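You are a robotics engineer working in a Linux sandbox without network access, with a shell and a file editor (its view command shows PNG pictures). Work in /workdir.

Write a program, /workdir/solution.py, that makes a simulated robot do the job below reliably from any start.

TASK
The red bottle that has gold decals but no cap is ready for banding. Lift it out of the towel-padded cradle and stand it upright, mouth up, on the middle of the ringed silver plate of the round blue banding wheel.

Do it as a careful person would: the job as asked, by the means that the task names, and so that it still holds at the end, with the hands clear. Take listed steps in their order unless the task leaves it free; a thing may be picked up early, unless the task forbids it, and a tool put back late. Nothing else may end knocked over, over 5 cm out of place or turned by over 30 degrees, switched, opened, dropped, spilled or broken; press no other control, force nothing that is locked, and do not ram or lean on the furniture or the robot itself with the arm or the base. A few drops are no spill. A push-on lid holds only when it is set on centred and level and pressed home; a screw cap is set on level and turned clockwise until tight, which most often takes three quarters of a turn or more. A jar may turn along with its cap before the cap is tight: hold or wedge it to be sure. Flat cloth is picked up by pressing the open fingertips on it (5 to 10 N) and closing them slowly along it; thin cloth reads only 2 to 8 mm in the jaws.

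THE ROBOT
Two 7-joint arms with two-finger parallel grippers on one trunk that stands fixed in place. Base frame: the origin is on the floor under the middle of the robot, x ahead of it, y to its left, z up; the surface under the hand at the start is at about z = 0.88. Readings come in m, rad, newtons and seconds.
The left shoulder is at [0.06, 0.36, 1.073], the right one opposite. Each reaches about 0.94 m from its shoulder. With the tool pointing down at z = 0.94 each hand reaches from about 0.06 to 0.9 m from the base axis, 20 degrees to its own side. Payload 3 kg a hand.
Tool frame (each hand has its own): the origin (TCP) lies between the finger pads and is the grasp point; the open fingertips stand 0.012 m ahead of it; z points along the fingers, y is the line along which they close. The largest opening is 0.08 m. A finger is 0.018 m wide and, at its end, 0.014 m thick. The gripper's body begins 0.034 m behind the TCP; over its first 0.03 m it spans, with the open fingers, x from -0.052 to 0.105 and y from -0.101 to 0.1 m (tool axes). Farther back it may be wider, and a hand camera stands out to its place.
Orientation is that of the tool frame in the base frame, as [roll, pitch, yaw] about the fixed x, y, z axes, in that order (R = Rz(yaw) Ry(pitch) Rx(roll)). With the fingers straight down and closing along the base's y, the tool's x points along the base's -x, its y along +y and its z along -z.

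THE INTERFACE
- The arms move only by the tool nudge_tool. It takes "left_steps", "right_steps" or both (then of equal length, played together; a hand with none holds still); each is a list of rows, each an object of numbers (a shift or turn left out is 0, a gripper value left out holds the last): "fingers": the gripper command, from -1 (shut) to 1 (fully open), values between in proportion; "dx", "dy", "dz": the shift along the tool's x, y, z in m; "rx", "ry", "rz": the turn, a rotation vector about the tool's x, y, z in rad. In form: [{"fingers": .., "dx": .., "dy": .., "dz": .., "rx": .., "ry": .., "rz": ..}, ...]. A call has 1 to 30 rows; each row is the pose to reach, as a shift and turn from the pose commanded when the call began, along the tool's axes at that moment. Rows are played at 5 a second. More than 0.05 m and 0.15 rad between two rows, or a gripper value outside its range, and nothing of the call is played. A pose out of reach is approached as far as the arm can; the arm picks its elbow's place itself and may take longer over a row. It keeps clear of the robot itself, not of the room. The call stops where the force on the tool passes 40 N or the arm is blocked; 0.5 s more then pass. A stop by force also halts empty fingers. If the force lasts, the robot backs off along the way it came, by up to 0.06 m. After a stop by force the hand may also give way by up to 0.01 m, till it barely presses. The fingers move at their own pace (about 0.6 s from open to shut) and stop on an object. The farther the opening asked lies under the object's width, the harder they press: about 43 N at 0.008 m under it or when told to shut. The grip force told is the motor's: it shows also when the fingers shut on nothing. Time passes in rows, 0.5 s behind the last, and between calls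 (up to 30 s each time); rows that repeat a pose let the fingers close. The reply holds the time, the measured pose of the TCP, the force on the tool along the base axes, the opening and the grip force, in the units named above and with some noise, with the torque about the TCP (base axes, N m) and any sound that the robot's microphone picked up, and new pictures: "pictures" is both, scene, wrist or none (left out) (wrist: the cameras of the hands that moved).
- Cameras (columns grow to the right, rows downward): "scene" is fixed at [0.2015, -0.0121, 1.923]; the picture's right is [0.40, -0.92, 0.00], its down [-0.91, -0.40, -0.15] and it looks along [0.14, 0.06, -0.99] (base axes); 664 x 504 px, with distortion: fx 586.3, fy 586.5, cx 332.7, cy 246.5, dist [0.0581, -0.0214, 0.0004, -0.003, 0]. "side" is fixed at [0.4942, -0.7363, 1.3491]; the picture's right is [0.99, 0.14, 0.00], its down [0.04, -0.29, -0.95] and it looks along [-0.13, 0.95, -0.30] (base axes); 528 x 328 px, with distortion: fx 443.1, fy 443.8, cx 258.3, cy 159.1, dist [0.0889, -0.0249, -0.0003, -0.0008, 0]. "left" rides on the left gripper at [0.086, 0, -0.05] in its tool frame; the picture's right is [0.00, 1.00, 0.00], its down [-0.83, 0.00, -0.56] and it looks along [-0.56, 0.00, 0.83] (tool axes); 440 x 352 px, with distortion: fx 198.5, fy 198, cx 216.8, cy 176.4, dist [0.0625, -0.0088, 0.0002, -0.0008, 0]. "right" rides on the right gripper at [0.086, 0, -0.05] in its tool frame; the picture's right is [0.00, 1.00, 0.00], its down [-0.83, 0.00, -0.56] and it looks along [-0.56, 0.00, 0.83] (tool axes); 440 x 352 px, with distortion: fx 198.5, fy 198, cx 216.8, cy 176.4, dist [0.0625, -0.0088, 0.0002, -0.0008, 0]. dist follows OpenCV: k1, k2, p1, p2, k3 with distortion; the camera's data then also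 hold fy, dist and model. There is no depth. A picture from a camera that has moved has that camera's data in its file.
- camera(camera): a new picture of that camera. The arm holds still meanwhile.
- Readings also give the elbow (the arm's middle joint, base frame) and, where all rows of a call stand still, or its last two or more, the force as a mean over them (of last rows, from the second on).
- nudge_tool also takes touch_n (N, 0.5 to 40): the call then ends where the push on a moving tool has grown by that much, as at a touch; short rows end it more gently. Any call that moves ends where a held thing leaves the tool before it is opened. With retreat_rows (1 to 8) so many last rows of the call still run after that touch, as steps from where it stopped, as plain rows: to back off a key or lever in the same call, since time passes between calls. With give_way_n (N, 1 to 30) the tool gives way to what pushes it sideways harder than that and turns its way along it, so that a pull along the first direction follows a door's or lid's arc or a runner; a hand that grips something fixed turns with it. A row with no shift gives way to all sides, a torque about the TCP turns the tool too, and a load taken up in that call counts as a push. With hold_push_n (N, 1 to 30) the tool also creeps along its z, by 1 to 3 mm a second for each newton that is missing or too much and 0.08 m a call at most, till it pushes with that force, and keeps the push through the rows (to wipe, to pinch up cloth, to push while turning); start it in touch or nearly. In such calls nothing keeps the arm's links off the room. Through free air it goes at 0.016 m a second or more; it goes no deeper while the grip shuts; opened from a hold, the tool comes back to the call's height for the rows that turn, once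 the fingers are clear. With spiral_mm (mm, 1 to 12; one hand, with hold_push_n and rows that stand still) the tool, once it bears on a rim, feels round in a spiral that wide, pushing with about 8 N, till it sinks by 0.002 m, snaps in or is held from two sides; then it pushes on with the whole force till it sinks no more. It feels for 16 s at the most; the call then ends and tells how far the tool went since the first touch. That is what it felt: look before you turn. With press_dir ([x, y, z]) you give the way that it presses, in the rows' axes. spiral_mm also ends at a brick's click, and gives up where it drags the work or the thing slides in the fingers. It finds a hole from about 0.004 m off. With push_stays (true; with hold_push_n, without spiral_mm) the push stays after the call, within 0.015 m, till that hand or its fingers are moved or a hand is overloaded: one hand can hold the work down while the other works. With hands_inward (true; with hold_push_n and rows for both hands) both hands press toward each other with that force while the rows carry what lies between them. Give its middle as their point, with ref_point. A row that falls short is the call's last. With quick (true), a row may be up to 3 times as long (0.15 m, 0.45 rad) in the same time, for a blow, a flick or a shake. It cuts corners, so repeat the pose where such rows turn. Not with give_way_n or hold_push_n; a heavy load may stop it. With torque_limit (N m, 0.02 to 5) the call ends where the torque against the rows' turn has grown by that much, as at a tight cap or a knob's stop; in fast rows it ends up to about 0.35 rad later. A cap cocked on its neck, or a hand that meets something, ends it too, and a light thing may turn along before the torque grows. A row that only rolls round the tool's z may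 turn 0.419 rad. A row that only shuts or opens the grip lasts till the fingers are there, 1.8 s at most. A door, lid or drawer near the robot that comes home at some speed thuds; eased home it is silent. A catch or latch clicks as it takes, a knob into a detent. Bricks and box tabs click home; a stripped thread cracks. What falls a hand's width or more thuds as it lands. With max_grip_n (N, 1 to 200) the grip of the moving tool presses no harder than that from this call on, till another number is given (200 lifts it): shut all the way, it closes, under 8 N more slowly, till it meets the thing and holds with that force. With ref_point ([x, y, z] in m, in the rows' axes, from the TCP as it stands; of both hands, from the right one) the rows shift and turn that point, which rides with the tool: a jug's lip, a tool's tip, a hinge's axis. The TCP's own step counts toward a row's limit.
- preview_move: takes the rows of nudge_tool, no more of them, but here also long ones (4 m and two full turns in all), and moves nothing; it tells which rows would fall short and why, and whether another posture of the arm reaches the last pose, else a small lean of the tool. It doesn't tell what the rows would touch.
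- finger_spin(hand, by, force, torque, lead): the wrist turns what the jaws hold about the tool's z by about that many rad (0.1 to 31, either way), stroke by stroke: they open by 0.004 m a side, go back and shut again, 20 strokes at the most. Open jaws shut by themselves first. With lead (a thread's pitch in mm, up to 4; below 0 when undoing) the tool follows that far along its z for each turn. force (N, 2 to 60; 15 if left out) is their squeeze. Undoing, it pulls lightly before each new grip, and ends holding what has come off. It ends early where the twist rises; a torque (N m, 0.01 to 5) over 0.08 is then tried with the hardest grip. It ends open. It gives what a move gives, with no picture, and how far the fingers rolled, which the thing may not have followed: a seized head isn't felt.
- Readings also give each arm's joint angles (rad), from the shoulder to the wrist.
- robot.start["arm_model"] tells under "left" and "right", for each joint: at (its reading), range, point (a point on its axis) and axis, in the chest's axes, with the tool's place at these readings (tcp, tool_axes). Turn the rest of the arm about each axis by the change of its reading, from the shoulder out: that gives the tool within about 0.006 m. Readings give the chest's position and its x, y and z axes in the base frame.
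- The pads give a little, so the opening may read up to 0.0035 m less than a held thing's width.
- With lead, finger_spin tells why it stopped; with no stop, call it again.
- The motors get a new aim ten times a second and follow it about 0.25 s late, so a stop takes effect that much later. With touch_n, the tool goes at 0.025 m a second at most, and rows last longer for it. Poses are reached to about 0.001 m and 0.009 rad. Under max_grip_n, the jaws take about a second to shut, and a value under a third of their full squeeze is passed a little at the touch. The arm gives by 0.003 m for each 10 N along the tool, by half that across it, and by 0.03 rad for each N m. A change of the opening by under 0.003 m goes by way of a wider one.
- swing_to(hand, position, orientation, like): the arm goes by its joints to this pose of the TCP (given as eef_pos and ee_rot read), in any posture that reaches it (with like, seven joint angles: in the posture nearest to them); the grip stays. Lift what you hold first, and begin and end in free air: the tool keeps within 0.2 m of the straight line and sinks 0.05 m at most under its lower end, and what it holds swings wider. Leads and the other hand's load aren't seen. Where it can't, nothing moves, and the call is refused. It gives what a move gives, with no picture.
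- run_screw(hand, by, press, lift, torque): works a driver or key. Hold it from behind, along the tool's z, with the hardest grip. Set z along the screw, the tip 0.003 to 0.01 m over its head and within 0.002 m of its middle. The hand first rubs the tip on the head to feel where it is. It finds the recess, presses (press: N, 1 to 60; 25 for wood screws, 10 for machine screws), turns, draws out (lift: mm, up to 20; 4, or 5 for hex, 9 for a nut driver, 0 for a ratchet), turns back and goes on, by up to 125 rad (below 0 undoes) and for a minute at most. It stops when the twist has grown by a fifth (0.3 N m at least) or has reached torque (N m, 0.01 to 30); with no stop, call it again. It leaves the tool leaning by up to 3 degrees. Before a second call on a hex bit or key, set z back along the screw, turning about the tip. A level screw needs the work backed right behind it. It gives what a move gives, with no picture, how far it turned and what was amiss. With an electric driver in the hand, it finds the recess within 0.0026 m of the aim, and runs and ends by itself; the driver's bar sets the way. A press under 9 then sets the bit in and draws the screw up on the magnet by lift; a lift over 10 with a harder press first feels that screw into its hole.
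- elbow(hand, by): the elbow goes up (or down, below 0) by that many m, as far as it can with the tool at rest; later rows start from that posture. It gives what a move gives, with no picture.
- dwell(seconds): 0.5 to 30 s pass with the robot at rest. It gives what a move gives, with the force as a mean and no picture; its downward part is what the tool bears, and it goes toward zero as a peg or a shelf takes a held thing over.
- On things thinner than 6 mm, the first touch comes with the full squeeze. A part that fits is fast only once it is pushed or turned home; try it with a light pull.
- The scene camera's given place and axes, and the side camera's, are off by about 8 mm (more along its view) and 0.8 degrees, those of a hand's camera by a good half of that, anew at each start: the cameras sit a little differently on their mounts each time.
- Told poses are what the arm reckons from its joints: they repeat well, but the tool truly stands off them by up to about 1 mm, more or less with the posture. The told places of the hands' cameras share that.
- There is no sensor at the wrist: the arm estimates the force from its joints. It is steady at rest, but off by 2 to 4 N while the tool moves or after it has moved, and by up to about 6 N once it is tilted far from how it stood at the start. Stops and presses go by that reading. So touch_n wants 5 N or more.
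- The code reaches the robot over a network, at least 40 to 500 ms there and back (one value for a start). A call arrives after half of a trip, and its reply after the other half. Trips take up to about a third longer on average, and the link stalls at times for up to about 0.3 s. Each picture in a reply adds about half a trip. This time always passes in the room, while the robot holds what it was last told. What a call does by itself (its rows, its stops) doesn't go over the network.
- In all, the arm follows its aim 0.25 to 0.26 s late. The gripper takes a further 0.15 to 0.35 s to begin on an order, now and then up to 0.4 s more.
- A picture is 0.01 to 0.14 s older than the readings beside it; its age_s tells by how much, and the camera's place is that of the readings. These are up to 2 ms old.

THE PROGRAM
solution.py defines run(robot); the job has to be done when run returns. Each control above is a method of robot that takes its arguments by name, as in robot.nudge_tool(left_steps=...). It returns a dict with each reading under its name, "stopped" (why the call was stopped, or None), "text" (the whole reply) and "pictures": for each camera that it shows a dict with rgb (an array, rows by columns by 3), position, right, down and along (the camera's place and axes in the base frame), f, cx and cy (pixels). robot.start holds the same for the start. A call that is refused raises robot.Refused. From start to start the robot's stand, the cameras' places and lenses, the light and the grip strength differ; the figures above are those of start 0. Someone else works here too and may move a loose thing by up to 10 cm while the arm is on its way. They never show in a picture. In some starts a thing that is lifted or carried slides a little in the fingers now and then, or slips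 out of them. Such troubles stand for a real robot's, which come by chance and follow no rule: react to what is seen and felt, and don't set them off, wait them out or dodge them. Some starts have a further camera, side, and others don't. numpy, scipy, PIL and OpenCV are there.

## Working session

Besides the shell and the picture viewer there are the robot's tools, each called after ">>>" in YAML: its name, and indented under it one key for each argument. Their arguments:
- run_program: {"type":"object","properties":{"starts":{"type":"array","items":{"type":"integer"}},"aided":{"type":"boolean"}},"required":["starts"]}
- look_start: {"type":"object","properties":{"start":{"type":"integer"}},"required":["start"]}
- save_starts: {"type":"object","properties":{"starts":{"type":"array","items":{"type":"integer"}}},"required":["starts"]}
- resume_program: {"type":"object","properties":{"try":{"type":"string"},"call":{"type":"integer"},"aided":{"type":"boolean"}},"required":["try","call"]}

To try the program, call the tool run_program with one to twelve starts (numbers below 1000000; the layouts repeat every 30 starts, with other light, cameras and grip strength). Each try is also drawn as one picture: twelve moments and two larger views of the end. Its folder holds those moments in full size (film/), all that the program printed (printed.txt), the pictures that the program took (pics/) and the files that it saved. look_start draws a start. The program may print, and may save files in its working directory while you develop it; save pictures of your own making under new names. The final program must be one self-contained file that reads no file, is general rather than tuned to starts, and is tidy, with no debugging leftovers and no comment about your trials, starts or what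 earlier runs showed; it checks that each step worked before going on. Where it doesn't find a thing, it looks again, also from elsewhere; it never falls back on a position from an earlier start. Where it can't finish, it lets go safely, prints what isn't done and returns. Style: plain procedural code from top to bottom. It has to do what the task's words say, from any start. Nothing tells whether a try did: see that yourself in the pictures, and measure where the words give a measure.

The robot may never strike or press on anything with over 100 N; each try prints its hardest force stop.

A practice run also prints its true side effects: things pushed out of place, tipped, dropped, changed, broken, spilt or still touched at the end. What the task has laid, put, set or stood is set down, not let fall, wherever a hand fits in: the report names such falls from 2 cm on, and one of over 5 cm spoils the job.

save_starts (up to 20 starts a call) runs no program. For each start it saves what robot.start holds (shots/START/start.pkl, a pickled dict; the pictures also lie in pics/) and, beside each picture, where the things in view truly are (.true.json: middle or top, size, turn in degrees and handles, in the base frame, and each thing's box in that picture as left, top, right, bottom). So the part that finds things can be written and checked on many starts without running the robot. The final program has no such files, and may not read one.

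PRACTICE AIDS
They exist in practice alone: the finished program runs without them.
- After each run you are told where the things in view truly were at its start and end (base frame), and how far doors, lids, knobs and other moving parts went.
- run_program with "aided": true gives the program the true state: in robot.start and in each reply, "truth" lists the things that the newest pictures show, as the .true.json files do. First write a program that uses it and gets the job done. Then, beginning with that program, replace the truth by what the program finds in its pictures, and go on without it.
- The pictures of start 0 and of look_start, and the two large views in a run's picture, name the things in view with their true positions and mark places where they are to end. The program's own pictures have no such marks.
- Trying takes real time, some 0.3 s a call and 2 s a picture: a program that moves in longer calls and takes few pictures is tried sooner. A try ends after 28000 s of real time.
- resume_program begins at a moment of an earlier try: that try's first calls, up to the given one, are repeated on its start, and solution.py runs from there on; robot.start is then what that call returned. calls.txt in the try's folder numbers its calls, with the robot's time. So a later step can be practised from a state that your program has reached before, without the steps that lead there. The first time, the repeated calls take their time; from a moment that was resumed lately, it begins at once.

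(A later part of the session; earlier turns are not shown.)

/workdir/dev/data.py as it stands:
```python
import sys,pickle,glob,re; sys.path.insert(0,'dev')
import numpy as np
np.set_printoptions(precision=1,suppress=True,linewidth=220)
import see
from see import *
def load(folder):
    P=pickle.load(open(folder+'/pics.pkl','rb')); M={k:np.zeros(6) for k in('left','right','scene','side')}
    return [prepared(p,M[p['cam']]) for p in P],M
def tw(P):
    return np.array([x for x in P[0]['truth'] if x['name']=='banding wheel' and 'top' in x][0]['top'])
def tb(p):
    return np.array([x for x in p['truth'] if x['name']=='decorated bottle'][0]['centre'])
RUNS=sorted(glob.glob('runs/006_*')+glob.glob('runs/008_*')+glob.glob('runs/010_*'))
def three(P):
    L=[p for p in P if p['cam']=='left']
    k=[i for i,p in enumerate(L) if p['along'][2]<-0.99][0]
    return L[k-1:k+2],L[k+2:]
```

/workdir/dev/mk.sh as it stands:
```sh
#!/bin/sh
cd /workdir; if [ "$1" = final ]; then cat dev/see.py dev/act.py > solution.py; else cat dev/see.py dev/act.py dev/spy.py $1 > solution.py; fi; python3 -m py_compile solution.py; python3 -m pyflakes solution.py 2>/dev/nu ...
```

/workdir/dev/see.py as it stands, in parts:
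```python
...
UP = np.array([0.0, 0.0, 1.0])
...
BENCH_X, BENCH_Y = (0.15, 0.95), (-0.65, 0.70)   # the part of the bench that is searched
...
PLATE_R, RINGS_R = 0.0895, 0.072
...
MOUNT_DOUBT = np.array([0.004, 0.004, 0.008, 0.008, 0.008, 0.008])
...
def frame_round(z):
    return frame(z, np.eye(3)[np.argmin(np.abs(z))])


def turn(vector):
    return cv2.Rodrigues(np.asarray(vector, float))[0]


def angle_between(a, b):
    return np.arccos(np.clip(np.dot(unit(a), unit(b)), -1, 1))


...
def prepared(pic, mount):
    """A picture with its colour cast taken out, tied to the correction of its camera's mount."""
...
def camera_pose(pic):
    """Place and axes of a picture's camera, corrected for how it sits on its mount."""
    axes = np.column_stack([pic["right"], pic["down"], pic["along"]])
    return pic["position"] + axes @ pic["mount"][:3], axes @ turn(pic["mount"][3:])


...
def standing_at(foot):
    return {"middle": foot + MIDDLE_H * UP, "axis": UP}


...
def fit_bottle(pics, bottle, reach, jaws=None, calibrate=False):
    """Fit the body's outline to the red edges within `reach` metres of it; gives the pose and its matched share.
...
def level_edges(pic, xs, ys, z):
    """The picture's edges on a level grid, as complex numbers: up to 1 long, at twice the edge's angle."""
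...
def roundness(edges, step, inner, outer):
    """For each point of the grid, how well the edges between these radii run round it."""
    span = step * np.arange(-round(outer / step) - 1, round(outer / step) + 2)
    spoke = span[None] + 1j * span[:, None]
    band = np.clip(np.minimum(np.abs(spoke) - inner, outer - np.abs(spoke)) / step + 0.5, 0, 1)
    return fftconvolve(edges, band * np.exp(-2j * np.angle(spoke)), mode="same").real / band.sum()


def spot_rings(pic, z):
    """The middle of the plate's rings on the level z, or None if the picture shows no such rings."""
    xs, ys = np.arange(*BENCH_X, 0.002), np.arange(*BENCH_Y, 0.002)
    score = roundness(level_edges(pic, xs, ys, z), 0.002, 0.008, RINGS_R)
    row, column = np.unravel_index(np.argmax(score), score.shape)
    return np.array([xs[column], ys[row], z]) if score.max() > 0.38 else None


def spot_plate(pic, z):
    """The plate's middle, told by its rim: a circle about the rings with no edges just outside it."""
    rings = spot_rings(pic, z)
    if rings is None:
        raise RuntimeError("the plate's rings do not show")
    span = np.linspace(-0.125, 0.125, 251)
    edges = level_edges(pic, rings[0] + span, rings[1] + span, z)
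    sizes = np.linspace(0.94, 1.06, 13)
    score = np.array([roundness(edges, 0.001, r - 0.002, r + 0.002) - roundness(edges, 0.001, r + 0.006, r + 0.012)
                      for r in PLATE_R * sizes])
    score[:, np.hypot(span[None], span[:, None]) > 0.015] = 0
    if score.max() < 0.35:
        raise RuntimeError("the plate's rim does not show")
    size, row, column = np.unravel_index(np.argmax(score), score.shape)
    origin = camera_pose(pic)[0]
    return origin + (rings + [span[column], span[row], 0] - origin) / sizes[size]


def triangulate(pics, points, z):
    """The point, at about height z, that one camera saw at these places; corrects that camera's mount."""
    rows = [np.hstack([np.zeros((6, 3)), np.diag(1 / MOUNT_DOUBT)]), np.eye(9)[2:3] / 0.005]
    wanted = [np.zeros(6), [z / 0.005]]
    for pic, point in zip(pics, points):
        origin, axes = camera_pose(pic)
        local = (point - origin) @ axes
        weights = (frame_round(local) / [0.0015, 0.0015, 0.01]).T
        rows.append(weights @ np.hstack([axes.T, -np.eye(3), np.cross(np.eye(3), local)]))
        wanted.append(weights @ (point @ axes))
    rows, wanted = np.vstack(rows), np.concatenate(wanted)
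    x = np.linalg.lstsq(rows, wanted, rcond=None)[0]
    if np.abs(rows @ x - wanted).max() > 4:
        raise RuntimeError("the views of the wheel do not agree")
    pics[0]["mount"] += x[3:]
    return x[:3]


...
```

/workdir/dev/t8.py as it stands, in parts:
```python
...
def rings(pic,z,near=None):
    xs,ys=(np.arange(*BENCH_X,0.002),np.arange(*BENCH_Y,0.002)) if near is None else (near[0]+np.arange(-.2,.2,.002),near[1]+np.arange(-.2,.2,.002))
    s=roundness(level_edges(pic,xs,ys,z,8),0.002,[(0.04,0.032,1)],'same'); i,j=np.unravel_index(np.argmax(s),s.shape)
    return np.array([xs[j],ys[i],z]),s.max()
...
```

```bash
cd /workdir && cat > dev/t20.py <<'E'
from data import *
import see
R=sorted(glob.glob('runs/011_*')+glob.glob('runs/012_*'))
def sc(pic,z=0.94):
    xs, ys = np.arange(*BENCH_X, 0.002), np.arange(*BENCH_Y, 0.002)
    s=roundness(level_edges(pic, xs, ys, z), 0.002, 0.008, RINGS_R)
    r,c=np.unravel_index(np.argmax(s),s.shape)
    X,Y=np.meshgrid(xs,ys); far=np.hypot(X-xs[c],Y-ys[r])>0.04
    return s.max(), s[far].max()
def rim(pic,z=0.94):
    xs, ys = np.arange(*BENCH_X, 0.002), np.arange(*BENCH_Y, 0.002)
    s=roundness(level_edges(pic, xs, ys, z), 0.002, 0.008, RINGS_R)
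    r,c=np.unravel_index(np.argmax(s),s.shape); rings=np.array([xs[c],ys[r],z])
    span = np.linspace(-0.125, 0.125, 251)
    edges = level_edges(pic, rings[0] + span, rings[1] + span, z)
    sizes = np.linspace(0.94, 1.06, 13)
    score = np.array([roundness(edges, 0.001, r - 0.002, r + 0.002) - roundness(edges, 0.001, r + 0.006, r + 0.012) for r in PLATE_R * sizes])
    score[:, np.hypot(span[None], span[:, None]) > 0.015] = 0
    return score.max()
ims=[]
for f in R:
    P,M=load(f); L=[p for p in P if p['cam']=='left']
    k=[i for i,p in enumerate(L) if p['along'][2]<-0.99][0]
    print(f[-10:], ' | '.join('%.2f/%.2f rim %.2f'%(*sc(p),rim(p)) for p in L[k:k+4]))
    if f.endswith(('t23','t27','t21')): ims.append(np.hstack([np.clip(p['rgb'],0,255).astype(np.uint8) for p in L[k:k+4]]))
cv2.imwrite('dev/o.png',cv2.resize(np.vstack(ims),None,fx=0.85,fy=0.85)[...,::-1])
E
python3 dev/t20.py
```

```text
11_start10 0.60/0.27 rim 0.68 | 0.80/0.30 rim 0.68 | 0.59/0.26 rim 0.81 | 0.60/0.32 rim 0.71
11_start16 0.66/0.27 rim 0.64 | 0.83/0.26 rim 0.68 | 0.65/0.22 rim 0.80 | 0.62/0.33 rim 0.62
011_start2 0.70/0.24 rim 0.73 | 0.85/0.30 rim 0.66 | 0.69/0.25 rim 0.70 | 0.74/0.36 rim 0.71
12_start20 0.58/0.29 rim 0.68 | 0.76/0.30 rim 0.74 | 0.56/0.29 rim 0.82 | 0.55/0.32 rim 0.75
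12_start21 0.57/0.30 rim 0.68 | 0.77/0.33 rim 0.72 | 0.58/0.28 rim 0.75 | 0.48/0.31 rim 0.61
12_start22 0.59/0.29 rim 0.77 | 0.80/0.32 rim 0.72 | 0.58/0.29 rim 0.82 | 0.56/0.32 rim 0.78
12_start23 0.50/0.28 rim 0.72 | 0.70/0.34 rim 0.69 | 0.50/0.30 rim 0.75 | 0.37/0.31 rim 0.64
12_start24 0.66/0.25 rim 0.69 | 0.82/0.29 rim 0.65 | 0.64/0.23 rim 0.78 | 0.58/0.31 rim 0.62
12_start25 0.62/0.27 rim 0.78 | 0.73/0.29 rim 0.74 | 0.61/0.29 rim 0.85 | 0.46/0.31 rim 0.70
12_start26 0.55/0.29 rim 0.75 | 0.76/0.28 rim 0.71 | 0.56/0.25 rim 0.85 | 0.51/0.33 rim 0.73
12_start27 0.68/0.28 rim 0.79 | 0.81/0.34 rim 0.72 | 0.67/0.26 rim 0.82 | 0.59/0.30 rim 0.61
12_start28 0.66/0.26 rim 0.72 | 0.80/0.29 rim 0.63 | 0.63/0.26 rim 0.83 | 0.64/0.30 rim 0.70
12_start29 0.57/0.26 rim 0.67 | 0.79/0.32 rim 0.71 | 0.56/0.26 rim 0.75 | 0.69/0.32 rim 0.64
```

View /workdir/dev/o.png

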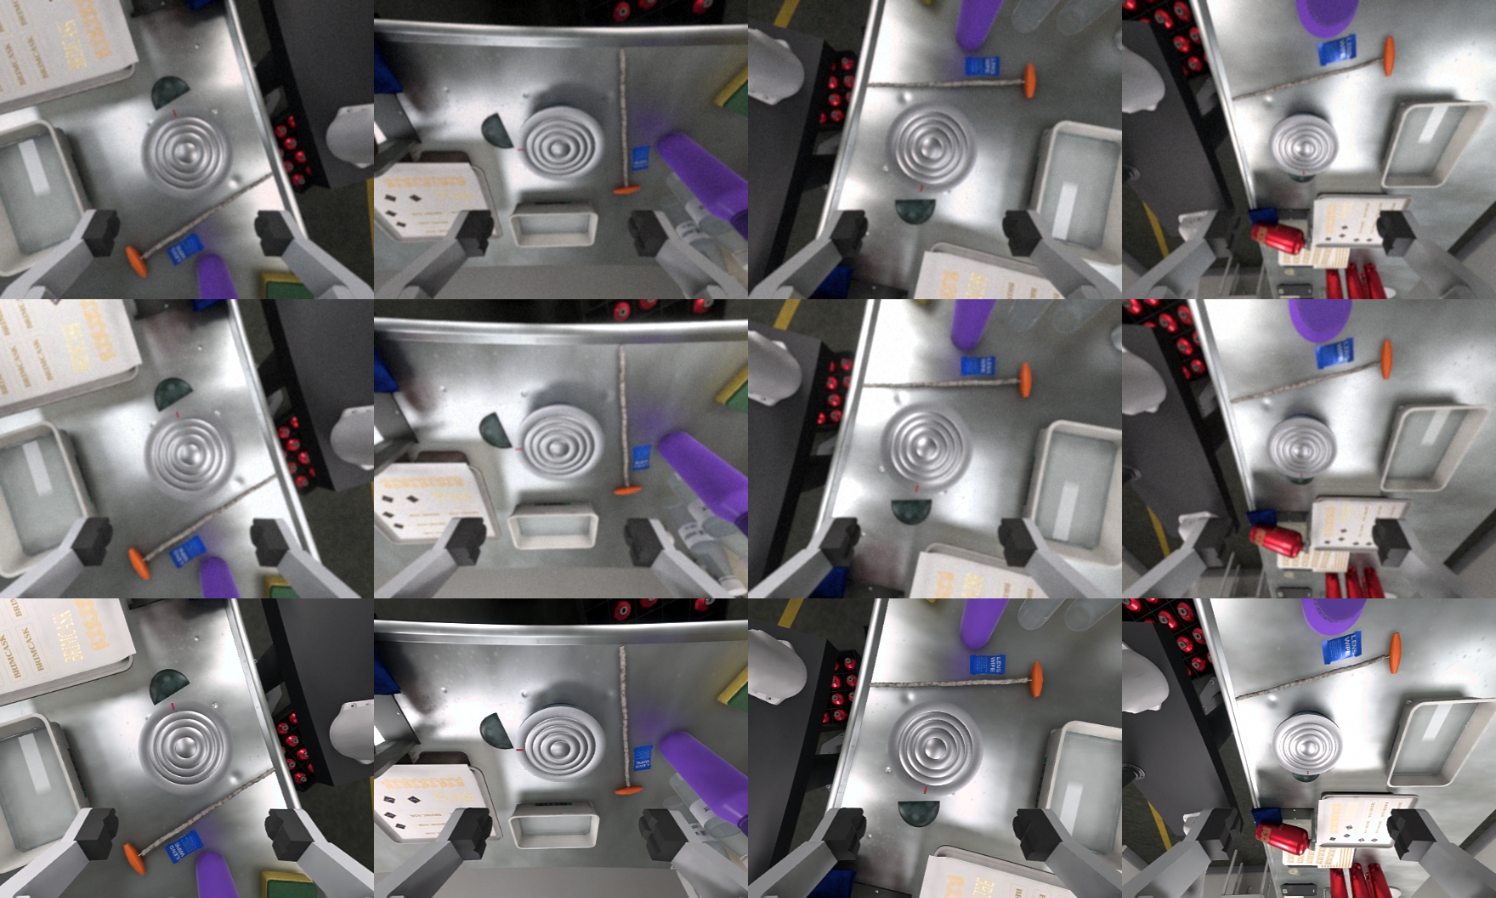

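```bash
cd /workdir && for s in 21 27; do echo "=== $s"; sed -n '/## hold_upright/,$p' runs/012_start$s/log.txt | grep -v -E "plate_stayed|##|fit_bottle|preview" | sed -e 's/ W\[[^]]*\]//' -e 's/ r \[[^]]*\]//' -e 's/(right hand).*//' | cut -c1-150; done
```

```text
=== 21
24 47.3 nudge r 11 p [0.4527, -0.1063, 1.0952] F [1.2, 1.9, -3.1] w 0.0756 33.3  B[0.481, -0.107, 1.097] t74 
25 49.2 nudge r 5 p [0.4994, -0.0184, 1.095] F [1.0, 0.0, -4.3] w 0.0756 33.0  B[0.527, -0.018, 1.097] t74 
26 53.5 nudge r 17 p [0.4994, -0.0185, 1.0946] F [-0.5, 0.6, -6.6] w 0.0756 32.9  B[0.506, -0.018, 1.122] t0 
27 54.8 nudge l 1 p [0.5499, 0.4079, 1.2471]  B[0.506, -0.019, 1.123] t0 
28 camera left  B[0.506, -0.019, 1.123] t0
30 59.5 nudge r 14 p [0.5459, 0.2491, 1.0668] F [-0.4, 1.5, -4.3] w 0.0756 33.3  B[0.55, 0.251, 1.093] t1 
31 camera left  B[0.55, 0.25, 1.093] t2
    held {middle=[0.0141 0.0001 0.0034] axis=[0.9993 0.0018 0.0385]} foot [0.5459 0.2492 0.9909]
32 61.2 nudge r 1 p [0.5458, 0.2503, 1.0578] F [0.4, 0.9, -5.4] w 0.0756 33.3  B[0.549, 0.251, 1.084] t1 
33 62.3 nudge r 1 p [0.5472, 0.2507, 1.0579] F [-0.1, 2.3, -6.4] w 0.0756 33.4  B[0.55, 0.252, 1.084] t0 
34 63.4 nudge r 1 p [0.5468, 0.2493, 1.0583] F [1.3, 2.4, -6.6] w 0.0756 33.3  B[0.55, 0.25, 1.084] t1 
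35 65.4 nudge r 6 p [0.5461, 0.2505, 1.0297] F [0.5, 2.9, -4.7] w 0.0756 33.1  B[0.549, 0.252, 1.056] t1 
36 camera left  B[0.55, 0.251, 1.055] t1
    held {middle=[0.013  0.0001 0.0031] axis=[0.9991 0.0044 0.0416]} foot [0.5484 0.2511 0.9528]
37 68.7 nudge r 13 p [0.547, 0.2506, 1.02] F [4.1, 0.9, -4.3] w 0.0756 34.0  B[0.55, 0.252, 1.046] t1 stopped in row 9 
38 camera left  B[0.55, 0.252, 1.046] t1
    held {middle=[0.0127 0.0001 0.0025] axis=[0.999  0.0064 0.0438]} foot [0.5485 0.251  0.9428]
39 70.8 nudge r 1 p [0.546, 0.2506, 1.0201] F [3.0, 1.8, -3.3] w 0.0801 0.0  B[0.55, 0.254, 1.046] t0 
40 72.3 nudge r 3 p [0.5463, 0.2503, 1.0082] F [1.2, 0.7, 0.3] w 0.0801 0.1  B[0.55, 0.254, 1.045] t0 
41 74.6 nudge r 7 p [0.5269, 0.2437, 1.0088] F [1.2, 2.1, -1.7] w 0.0801 0.1  B[0.55, 0.254, 1.045] t0 
42 76.9 nudge r 7 p [0.4427, 0.2122, 1.0246] F [0.9, 1.7, -1.3] w 0.0801 0.1  B[0.55, 0.254, 1.045] t0 
43 camera left  B[0.55, 0.254, 1.045] t0
44 camera right  B[0.55, 0.254, 1.045] t0
=== 27
24 36.8 nudge r 11 p [0.4533, -0.1083, 1.0955] F [-0.7, -0.4, -5.2] w 0.0759 38.0  B[0.476, -0.109, 1.097] t73 
25 38.3 nudge r 5 p [0.5008, -0.0198, 1.094] F [-0.7, -0.9, -4.6] w 0.0759 38.0  B[0.523, -0.02, 1.096] t73 
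26 42.3 nudge r 17 p [0.5013, -0.0206, 1.0959] F [0.9, -4.4, -8.4] w 0.0759 37.7  B[0.506, -0.021, 1.118] t1 
27 43.0 nudge l 1 p [0.5505, 0.4061, 1.2505]  B[0.506, -0.021, 1.119] t1 
28 camera left  B[0.506, -0.021, 1.119] t1
30 46.8 nudge r 14 p [0.5477, 0.2478, 1.0698] F [2.2, -2.5, -6.4] w 0.0759 38.3  B[0.552, 0.249, 1.092] t1 
31 camera left  B[0.553, 0.249, 1.093] t1
    held {middle=[ 0.0174 -0.0003  0.0067] axis=[ 0.9999  0.0036 -0.0138]} foot [0.5551 0.2509 0.9972]
32 47.7 nudge r 1 p [0.545, 0.2467, 1.0587] F [1.5, -1.8, -5.2] w 0.0759 38.1  B[0.55, 0.248, 1.081] t1 
33 49.4 nudge r 6 p [0.5439, 0.2467, 1.0297] F [2.2, -2.5, -7.0] w 0.0759 38.2  B[0.549, 0.249, 1.052] t1 
34 camera left  B[0.549, 0.249, 1.052] t1
    held {middle=[ 0.0158 -0.0006  0.0063] axis=[ 0.9999  0.0063 -0.014 ]} foot [0.5493 0.2498 0.9554]
35 51.6 nudge r 13 p [0.5444, 0.2468, 1.0236] F [2.1, -1.9, -5.0] w 0.0759 37.8  B[0.549, 0.249, 1.046] t1 stopped in row 7 
36 camera left  B[0.549, 0.249, 1.046] t1
    held {middle=[ 0.0159 -0.0008  0.0064] axis=[ 0.9999  0.0084 -0.0137]} foot [0.5501 0.2505 0.9494]
37 52.9 nudge r 1 p [0.5447, 0.2467, 1.0239] F [2.8, -2.9, -2.9] w 0.08 0.0  B[0.55, 0.246, 1.045] t0 
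38 54.0 nudge r 3 p [0.5442, 0.2473, 1.0146] F [2.5, -2.1, -2.4] w 0.08 0.1  B[0.55, 0.247, 1.045] t0 
39 56.0 nudge r 7 p [0.5256, 0.2404, 1.0157] F [2.0, -1.8, -2.7] w 0.08 0.0  B[0.55, 0.247, 1.045] t0 
40 57.9 nudge r 7 p [0.4416, 0.2087, 1.037] F [1.3, -2.8, -2.7] w 0.08 0.0  B[0.55, 0.247, 1.045] t0 
41 camera left  B[0.55, 0.247, 1.045] t0
42 camera right  B[0.55, 0.247, 1.045] t0
```

```bash
cd /workdir && python3 - <<'E'
s=open('dev/see.py').read()
old=s[s.index('def spot_plate(pic, z):'):s.index('def triangulate(')]
new='''def spot_plate(pic, near):
    """The plate's middle near a point, told by its rim: a circle with no edges just outside it. Else None."""
    span = np.linspace(-0.14, 0.14, 281)
    edges = level_edges(pic, near[0] + span, near[1] + span, near[2])
    sizes = np.linspace(0.92, 1.08, 17)
    score = np.array([roundness(edges, 0.001, r - 0.002, r + 0.002) - roundness(edges, 0.001, r + 0.006, r + 0.012)
                      for r in PLATE_R * sizes])
    score[:, np.hypot(span[None], span[:, None]) > 0.04] = 0
    size, row, column = np.unravel_index(np.argmax(score), score.shape)
    origin = camera_pose(pic)[0]
    return origin + (near + [span[column], span[row], 0] - origin) / sizes[size] if score.max() > 0.42 else None


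'''
s=s.replace(old,new)
open('dev/see.py','w').write(s)
E
cat > dev/t21.py <<'E'
from data import *
import time
R=sorted(glob.glob('runs/011_*')+glob.glob('runs/012_*'))
def rimscore(pic,near,rad=0.04):
    span = np.linspace(-0.14, 0.14, 281)
    edges = level_edges(pic, near[0] + span, near[1] + span, near[2])
    sizes = np.linspace(0.92, 1.08, 17)
    score = np.array([roundness(edges, 0.001, r - 0.002, r + 0.002) - roundness(edges, 0.001, r + 0.006, r + 0.012) for r in PLATE_R * sizes])
    score[:, np.hypot(span[None], span[:, None]) > rad] = 0
    _,r,c=np.unravel_index(np.argmax(score), score.shape)
    far=np.hypot(span[None]-span[c],span[:,None]-span[r])>0.008
    return score.max(), score[:,far].max()
for f in R:
    P,M=load(f); L=[p for p in P if p['cam']=='left']; W=tw(P)
    k=[i for i,p in enumerate(L) if p['along'][2]<-0.99][0]
    near=W+[0.012,-0.012,-0.003]
    t=time.time(); pts=[spot_plate(p,near) for p in L[k:k+4]]; t=time.time()-t
    print(f[-10:], ' | '.join('%.2f/%.2f'%rimscore(p,near) for p in L[k:k+4]), ' wrong place', ' '.join('%.2f'%rimscore(p,W+d)[0] for p,d in zip(L[k:k+4],([0.07,0,0],[0,0.07,0],[-0.07,0,0],[0,-0.1,0]))), 1000*(triangulate(L[k:k+4],pts,0.94)-W), '%.1fs'%t)
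E
python3 dev/t21.py; ls shots/*/pics/*side.png | wc -l
```

```text
11_start10 0.68/0.56 | 0.68/0.45 | 0.81/0.49 | 0.71/0.56  wrong place 0.19 0.13 0.23 0.19 [-0.4  1.7 -0.5] 1.7s
11_start16 0.70/0.49 | 0.68/0.45 | 0.80/0.44 | 0.62/0.57  wrong place 0.19 0.18 0.25 0.17 [ 1.6  1.5 -1.5] 1.5s
011_start2 0.73/0.49 | 0.66/0.47 | 0.70/0.65 | 0.71/0.61  wrong place 0.19 0.14 0.25 0.16 [-0.9  0.8 -0.9] 1.6s
12_start20 0.68/0.50 | 0.74/0.44 | 0.82/0.47 | 0.75/0.58  wrong place 0.17 0.13 0.28 0.17 [ 0.9  0.4 -1.6] 1.5s
12_start21 0.68/0.50 | 0.72/0.50 | 0.75/0.47 | 0.64/0.52  wrong place 0.18 0.14 0.28 0.17 [-1.4  1.6 -1. ] 1.5s
12_start22 0.77/0.56 | 0.72/0.44 | 0.82/0.49 | 0.78/0.59  wrong place 0.17 0.16 0.27 0.16 [ 0.1  0.7 -0.2] 1.4s
12_start23 0.72/0.46 | 0.69/0.42 | 0.75/0.46 | 0.64/0.51  wrong place 0.17 0.17 0.25 0.17 [ 0.1  0.9 -2.2] 1.3s
12_start24 0.69/0.49 | 0.65/0.48 | 0.78/0.53 | 0.62/0.61  wrong place 0.21 0.16 0.25 0.17 [-0.   1.9 -0.4] 1.5s
12_start25 0.78/0.43 | 0.74/0.50 | 0.85/0.46 | 0.70/0.52  wrong place 0.20 0.12 0.26 0.14 [ 0.9 -0.4 -2.3] 1.5s
12_start26 0.75/0.44 | 0.71/0.50 | 0.85/0.46 | 0.73/0.54  wrong place 0.15 0.15 0.25 0.16 [ 0.   0.9 -3.4] 1.5s
12_start27 0.79/0.53 | 0.72/0.44 | 0.82/0.53 | 0.61/0.61  wrong place 0.18 0.17 0.24 0.15 [ 0.7 -0.4  2.4] 1.7s
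12_start28 0.72/0.59 | 0.63/0.49 | 0.83/0.53 | 0.70/0.56  wrong place 0.19 0.13 0.26 0.18 [-0.   0.7 -1.5] 1.6s
12_start29 0.67/0.51 | 0.71/0.45 | 0.75/0.55 | 0.66/0.57  wrong place 0.17 0.15 0.26 0.18 [-0.1  0.3  1.1] 1.6s
40
```

```bash
cd /workdir && python3 - <<'E'
s=open('dev/see.py').read()
old=s[s.index('def spot_rings(pic, z):'):s.index('def triangulate(')]
new='''def spot_plate(pic, x_range, y_range, z):
    """The middle of the ringed plate within these ranges, at about height z; None if it does not show there."""
    xs, ys = (np.arange(low - RINGS_R, high + RINGS_R, 0.002) for low, high in (x_range, y_range))
    rings = roundness(level_edges(pic, xs, ys, z), 0.002, 0.008, RINGS_R)
    row, column = np.unravel_index(np.argmax(rings), rings.shape)
    x, y = xs[column], ys[row]
    # The rim tells the middle more finely: it is a circle with no edges just outside it.
    span, sizes = np.linspace(-0.125, 0.125, 251), np.linspace(0.92, 1.08, 17)
    edges = level_edges(pic, x + span, y + span, z)
    rim = np.array([roundness(edges, 0.001, r - 0.002, r + 0.002) - roundness(edges, 0.001, r + 0.006, r + 0.012)
                    for r in PLATE_R * sizes])
    rim[:, np.hypot(span[None], span[:, None]) > 0.012] = 0
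    if rings.max() < 0.25 or rim.max() < 0.4:
        return None
    size, row, column = np.unravel_index(np.argmax(rim), rim.shape)
    origin = camera_pose(pic)[0]
    return origin + ([x + span[column], y + span[row], z] - origin) / sizes[size]


'''
s=s.replace(old,new)
open('dev/see.py','w').write(s)
E
cat > dev/t21.py <<'E'
from data import *
import time, json
R=sorted(glob.glob('runs/011_*')+glob.glob('runs/012_*'))
for f in R:
    P,M=load(f); L=[p for p in P if p['cam']=='left']; W=tw(P)
    k=[i for i,p in enumerate(L) if p['along'][2]<-0.99][0]
    x,y,z=W+[0.012,-0.012,-0.003]
    t=time.time(); pts=[spot_plate(p,(x-.03,x+.03),(y-.03,y+.03),z) for p in L[k:k+4]]; t=time.time()-t
    print(f[-10:], 1000*(triangulate(L[k:k+4],pts,0.94)-W), '%.1fs'%t)
out={'left':[], 'scene':[], 'right':[], 'side':[]}
for n in range(40):
    S=pickle.load(open(f'shots/{n}/start.pkl','rb'))
    W=None
    for j in glob.glob(f'shots/{n}/pics/*.true.json'):
        T=json.load(open(j)); T=T if isinstance(T,list) else T.get('things',T)
        for x in T:
            if x['name']=='banding wheel' and 'top' in x: W=np.array(x['top'])
    for c in out:
        p=spot_plate(prepared(S['pictures'][c],np.zeros(6)),BENCH_X,BENCH_Y,0.94)
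        out[c].append('-' if p is None else '%.0f/%.0f'%(1000*np.linalg.norm((p-W)[:2]),1000*(p-W)[2]))
for c in out: print(c,' '.join(out[c]))
E
python3 dev/t21.py
```

```text
11_start10 [-0.4  1.7 -0.5] 1.4s
11_start16 [ 2.   1.3 -1.8] 1.4s
011_start2 [-0.9  0.8 -0.9] 1.4s
12_start20 [ 1.   0.1 -1.2] 1.5s
12_start21 [-0.   0.9 -1.6] 1.4s
12_start22 [ 0.1  0.7 -0.2] 1.4s
12_start23 [ 0.6  0.8 -2.8] 1.5s
12_start24 [-0.   1.9 -0.4] 1.5s
12_start25 [ 0.9 -0.4 -2.3] 1.5s
12_start26 [ 0.3  0.7 -3.5] 1.4s
12_start27 [ 0.7 -0.4  2.4] 1.4s
12_start28 [-0.   0.7 -1.5] 1.4s
12_start29 [-0.1  0.3  1.1] 1.3s
left 5/-3 26/-26 1/-30 - 6/-9 1/-0 - 5/-15 5/-16 - 29/-30 8/-3 4/-13 2/-13 7/-3 6/-23 18/-27 1/-3 6/-20 6/-14 7/-6 1/-3 8/-3 7/3 - 12/-12 9/-10 4/4 6/-18 9/-13 7/-16 8/-10 6/-3 5/-9 2/-21 6/0 2/-7 5/1 8/7 7/-6
scene 9/-13 11/16 16/-12 16/-13 - 5/6 13/-32 7/-3 27/-21 18/-52 14/-22 11/6 11/-12 20/-33 7/-22 21/-12 3/-50 15/-22 12/-3 7/15 14/-3 16/-32 11/6 15/-3 12/-31 11/-22 10/-12 7/-12 16/-22 5/6 15/-12 4/-3 11/-40 15/-31 26/-31 22/-21 14/-12 6/16 15/-12 14/6
right - - - - - - - - - - - - - - - - - - - - - - - - - - - - - - - - - - - - - - - -
side 13/-7 8/2 4/1 3/-3 5/1 - 2/4 17/6 66/14 4/-3 - 7/14 - - 5/1 - 8/-3 12/2 7/-10 7/0 5/-3 11/1 - 30/2 9/-8 8/0 - - - - 15/2 21/-21 - 3/5 33/17 - - - 9/10 10/11
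```

```bash
cd /workdir && cat > dev/t22.py <<'E'
from data import *
import see
R=sorted(glob.glob('runs/011_*')+glob.glob('runs/012_*'))
def tri(pics, points, z, rs, zs):
    rows = [np.hstack([np.zeros((6, 3)), np.diag(1 / MOUNT_DOUBT)]), np.eye(9)[2:3] / zs]
    wanted = [np.zeros(6), [z / zs]]
    for pic, point in zip(pics, points):
        origin, axes = camera_pose(pic)
        local = (point - origin) @ axes
        weights = (frame_round(local) / [0.0015, 0.0015, rs]).T
        rows.append(weights @ np.hstack([axes.T, -np.eye(3), np.cross(np.eye(3), local)]))
        wanted.append(weights @ (point @ axes))
    rows, wanted = np.vstack(rows), np.concatenate(wanted)
    x = np.linalg.lstsq(rows, wanted, rcond=None)[0]
    return x, np.abs(rows @ x - wanted).max()
res={}
for f in R:
    P,M=load(f); L=[p for p in P if p['cam']=='left']; W=tw(P)
    k=[i for i,p in enumerate(L) if p['along'][2]<-0.99][0]
    x,y,z=W+[0.012,-0.012,-0.003]
    pts=[spot_plate(p,(x-.03,x+.03),(y-.03,y+.03),z) for p in L[k:k+4]]
    for rs,zs in ((0.01,0.005),(10,0.005),(0.01,0.02),(10,0.02)):
        X,r=tri(L[k:k+4],pts,0.94,rs,zs)
        M['left'][:]=X[3:]
        # last left picture: the standing bottle
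        b=fit_bottle([L[-1]],standing_at(W),0.015); e=b['middle']-(tb(L[-1])-[0,0,0.012])
        M['left'][:]=0
        res.setdefault((rs,zs),[]).append(np.r_[1000*(X[:3]-W),r,1000*e])
for k,v in res.items():
    v=np.array(v); print(k,'mean',v.mean(0),'sd',v.std(0),'max',np.abs(v).max(0))
E
python3 dev/t22.py
```

```text
(0.01, 0.005) mean [ 0.3  0.7 -1.   1.4  0.4 -2.7 -1.2] sd [0.7 0.7 1.5 0.5 0.8 3.8 4.2] max [2.  1.9 3.5 2.8 1.9 8.2 8.8]
(10, 0.005) mean [ 0.4  0.7 -0.6  1.2  0.4 -5.8 -5.5] sd [0.7 0.7 1.6 0.4 0.8 4.6 5.8] max [ 2.3  1.9  3.   2.3  2.1 16.2 18.4]
(0.01, 0.02) mean [ 0.3  0.7 -0.5  1.5  0.4 -2.6 -0.8] sd [0.7 0.7 1.9 0.5 0.8 3.9 4.5] max [ 2.   1.9  3.9  2.8  1.9  8.2 10. ]
(10, 0.02) mean [ 0.4  0.7  0.1  1.2  0.5 -5.9 -5.3] sd [0.7 0.7 2.  0.4 0.8 4.6 5.8] max [ 2.3  2.   4.3  2.1  2.1 16.2 18.1]
```

```bash
cd /workdir && cat > dev/t23.py <<'E'
from data import *
R=sorted(glob.glob('runs/011_*')+glob.glob('runs/012_*'))
def ps(pic, plate):
    x, y, z = plate["middle"]
    span, wide = np.linspace(-0.1, 0.1, 101), np.linspace(-0.22, 0.22, 221)
    before = level_edges(plate["pic"], x + span, y + span, z) * (np.hypot(span[None], span[:, None]) < PLATE_R + 0.004)
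    score = fftconvolve(level_edges(pic, x + wide, y + wide, z), before[::-1, ::-1].conj(), mode="valid").real
    c = len(score) // 2
    ip = score[c-1:c+2,c-1:c+2].max(); s2=score.copy(); s2[c-3:c+4,c-3:c+4]=0
    return ip/np.sum(np.abs(before)**2), s2.max()/ip
for f in R:
    P,M=load(f); L=[p for p in P if p['cam']=='left']; W=tw(P)
    k=[i for i,p in enumerate(L) if p['along'][2]<-0.99][-2]
    x,y,z=W
    pts=[spot_plate(p,(x-.03,x+.03),(y-.03,y+.03),z) for p in L[k:k+4]]
    plate={'middle':triangulate(L[k:k+4],pts,0.94),'pic':L[k+3]}
    line=' '.join('%.2f/%.2f'%ps(p,plate) for p in L[-5:])
    # capture range of the in-hand fit
    pic=L[-4]; c=tb(pic)-[0,0,0.012]; jaws=np.array([np.sin(.349),-np.cos(.349),0]); o=[]
    for ang,sl in ((0.2,0),(-0.2,0),(0.4,0),(-0.4,0),(0,0.03),(0,-0.03),(0,0.05),(0.3,0.03)):
        b=fit_bottle([pic],{'middle':c+[0,0,sl],'axis':turn(ang*jaws)@UP},0.025,jaws=jaws)
        o.append('%.0f/%.0f/%.2f'%(1000*np.linalg.norm(b['middle']-c),np.degrees(angle_between(b['axis'],UP)),b['matched']))
    print(f[-7:],line,'|',' '.join(o))
E
python3 dev/t23.py
```

```text
start10 0.94/0.65 0.52/0.75 0.36/0.92 0.35/0.86 0.50/0.79 | 2/0/0.81 2/0/0.82 2/0/0.81 2/0/0.81 2/0/0.81 2/0/0.82 2/0/0.81 2/0/0.81
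start16 0.97/0.66 0.56/0.75 0.39/0.88 0.37/0.88 0.51/0.79 | 2/0/0.75 2/0/0.75 2/0/0.75 2/0/0.76 2/0/0.76 2/0/0.76 2/0/0.74 2/0/0.74
_start2 0.93/0.78 0.56/0.81 0.38/0.91 0.38/0.91 0.53/0.86 | 3/0/0.82 3/0/0.82 3/0/0.82 3/0/0.82 3/0/0.82 3/0/0.82 3/0/0.82 3/0/0.82
start20 0.92/0.57 0.52/0.73 0.36/0.87 0.35/0.88 0.51/0.78 | 1/0/0.82 1/0/0.81 1/0/0.82 1/0/0.82 2/0/0.82 1/0/0.81 2/0/0.82 2/0/0.81
start21 0.95/0.53 0.56/0.71 0.33/0.87 0.31/0.95 0.48/0.78 | 2/2/0.82 2/2/0.82 2/2/0.82 2/2/0.83 2/2/0.82 2/2/0.83 2/2/0.82 2/2/0.82
start22 0.91/0.64 0.55/0.74 0.37/0.89 0.36/0.89 0.52/0.78 | 1/0/0.82 1/0/0.82 1/0/0.82 1/0/0.82 1/0/0.81 1/0/0.82 1/0/0.81 1/0/0.82
start23 0.87/0.56 0.55/0.67 0.30/0.92 0.32/0.88 0.49/0.76 | 2/1/0.78 2/1/0.79 2/1/0.79 2/1/0.79 2/1/0.78 2/1/0.78 2/1/0.78 2/1/0.78
start24 0.97/0.64 0.55/0.72 0.36/0.87 0.35/0.89 0.50/0.79 | 1/0/0.77 1/0/0.77 1/0/0.77 1/0/0.76 1/0/0.77 1/0/0.76 1/0/0.76 1/0/0.77
start25 0.96/0.49 0.51/0.69 0.39/0.88 0.34/0.96 0.51/0.72 | 1/0/0.83 1/0/0.83 1/0/0.83 1/0/0.83 1/0/0.83 1/0/0.83 1/0/0.83 1/0/0.83
start26 0.90/0.59 0.54/0.75 0.38/0.93 0.37/0.90 0.50/0.79 | 2/0/0.80 2/0/0.80 2/0/0.81 2/0/0.81 2/0/0.81 2/0/0.81 2/0/0.81 2/0/0.81
start27 0.96/0.57 0.54/0.70 0.34/0.86 0.34/0.83 0.48/0.75 | 6/1/0.77 6/1/0.77 6/1/0.77 6/1/0.76 6/1/0.77 6/1/0.76 6/1/0.77 6/1/0.77
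start28 0.90/0.66 0.54/0.75 0.33/0.89 0.33/0.89 0.50/0.80 | 2/0/0.82 2/0/0.82 2/0/0.82 2/0/0.82 2/0/0.82 2/0/0.82 2/0/0.82 2/0/0.82
start29 0.97/0.69 0.56/0.79 0.35/0.92 0.35/0.88 0.50/0.85 | 4/0/0.77 4/0/0.77 4/0/0.77 4/0/0.77 4/0/0.77 4/0/0.77 4/0/0.77 4/0/0.77
```

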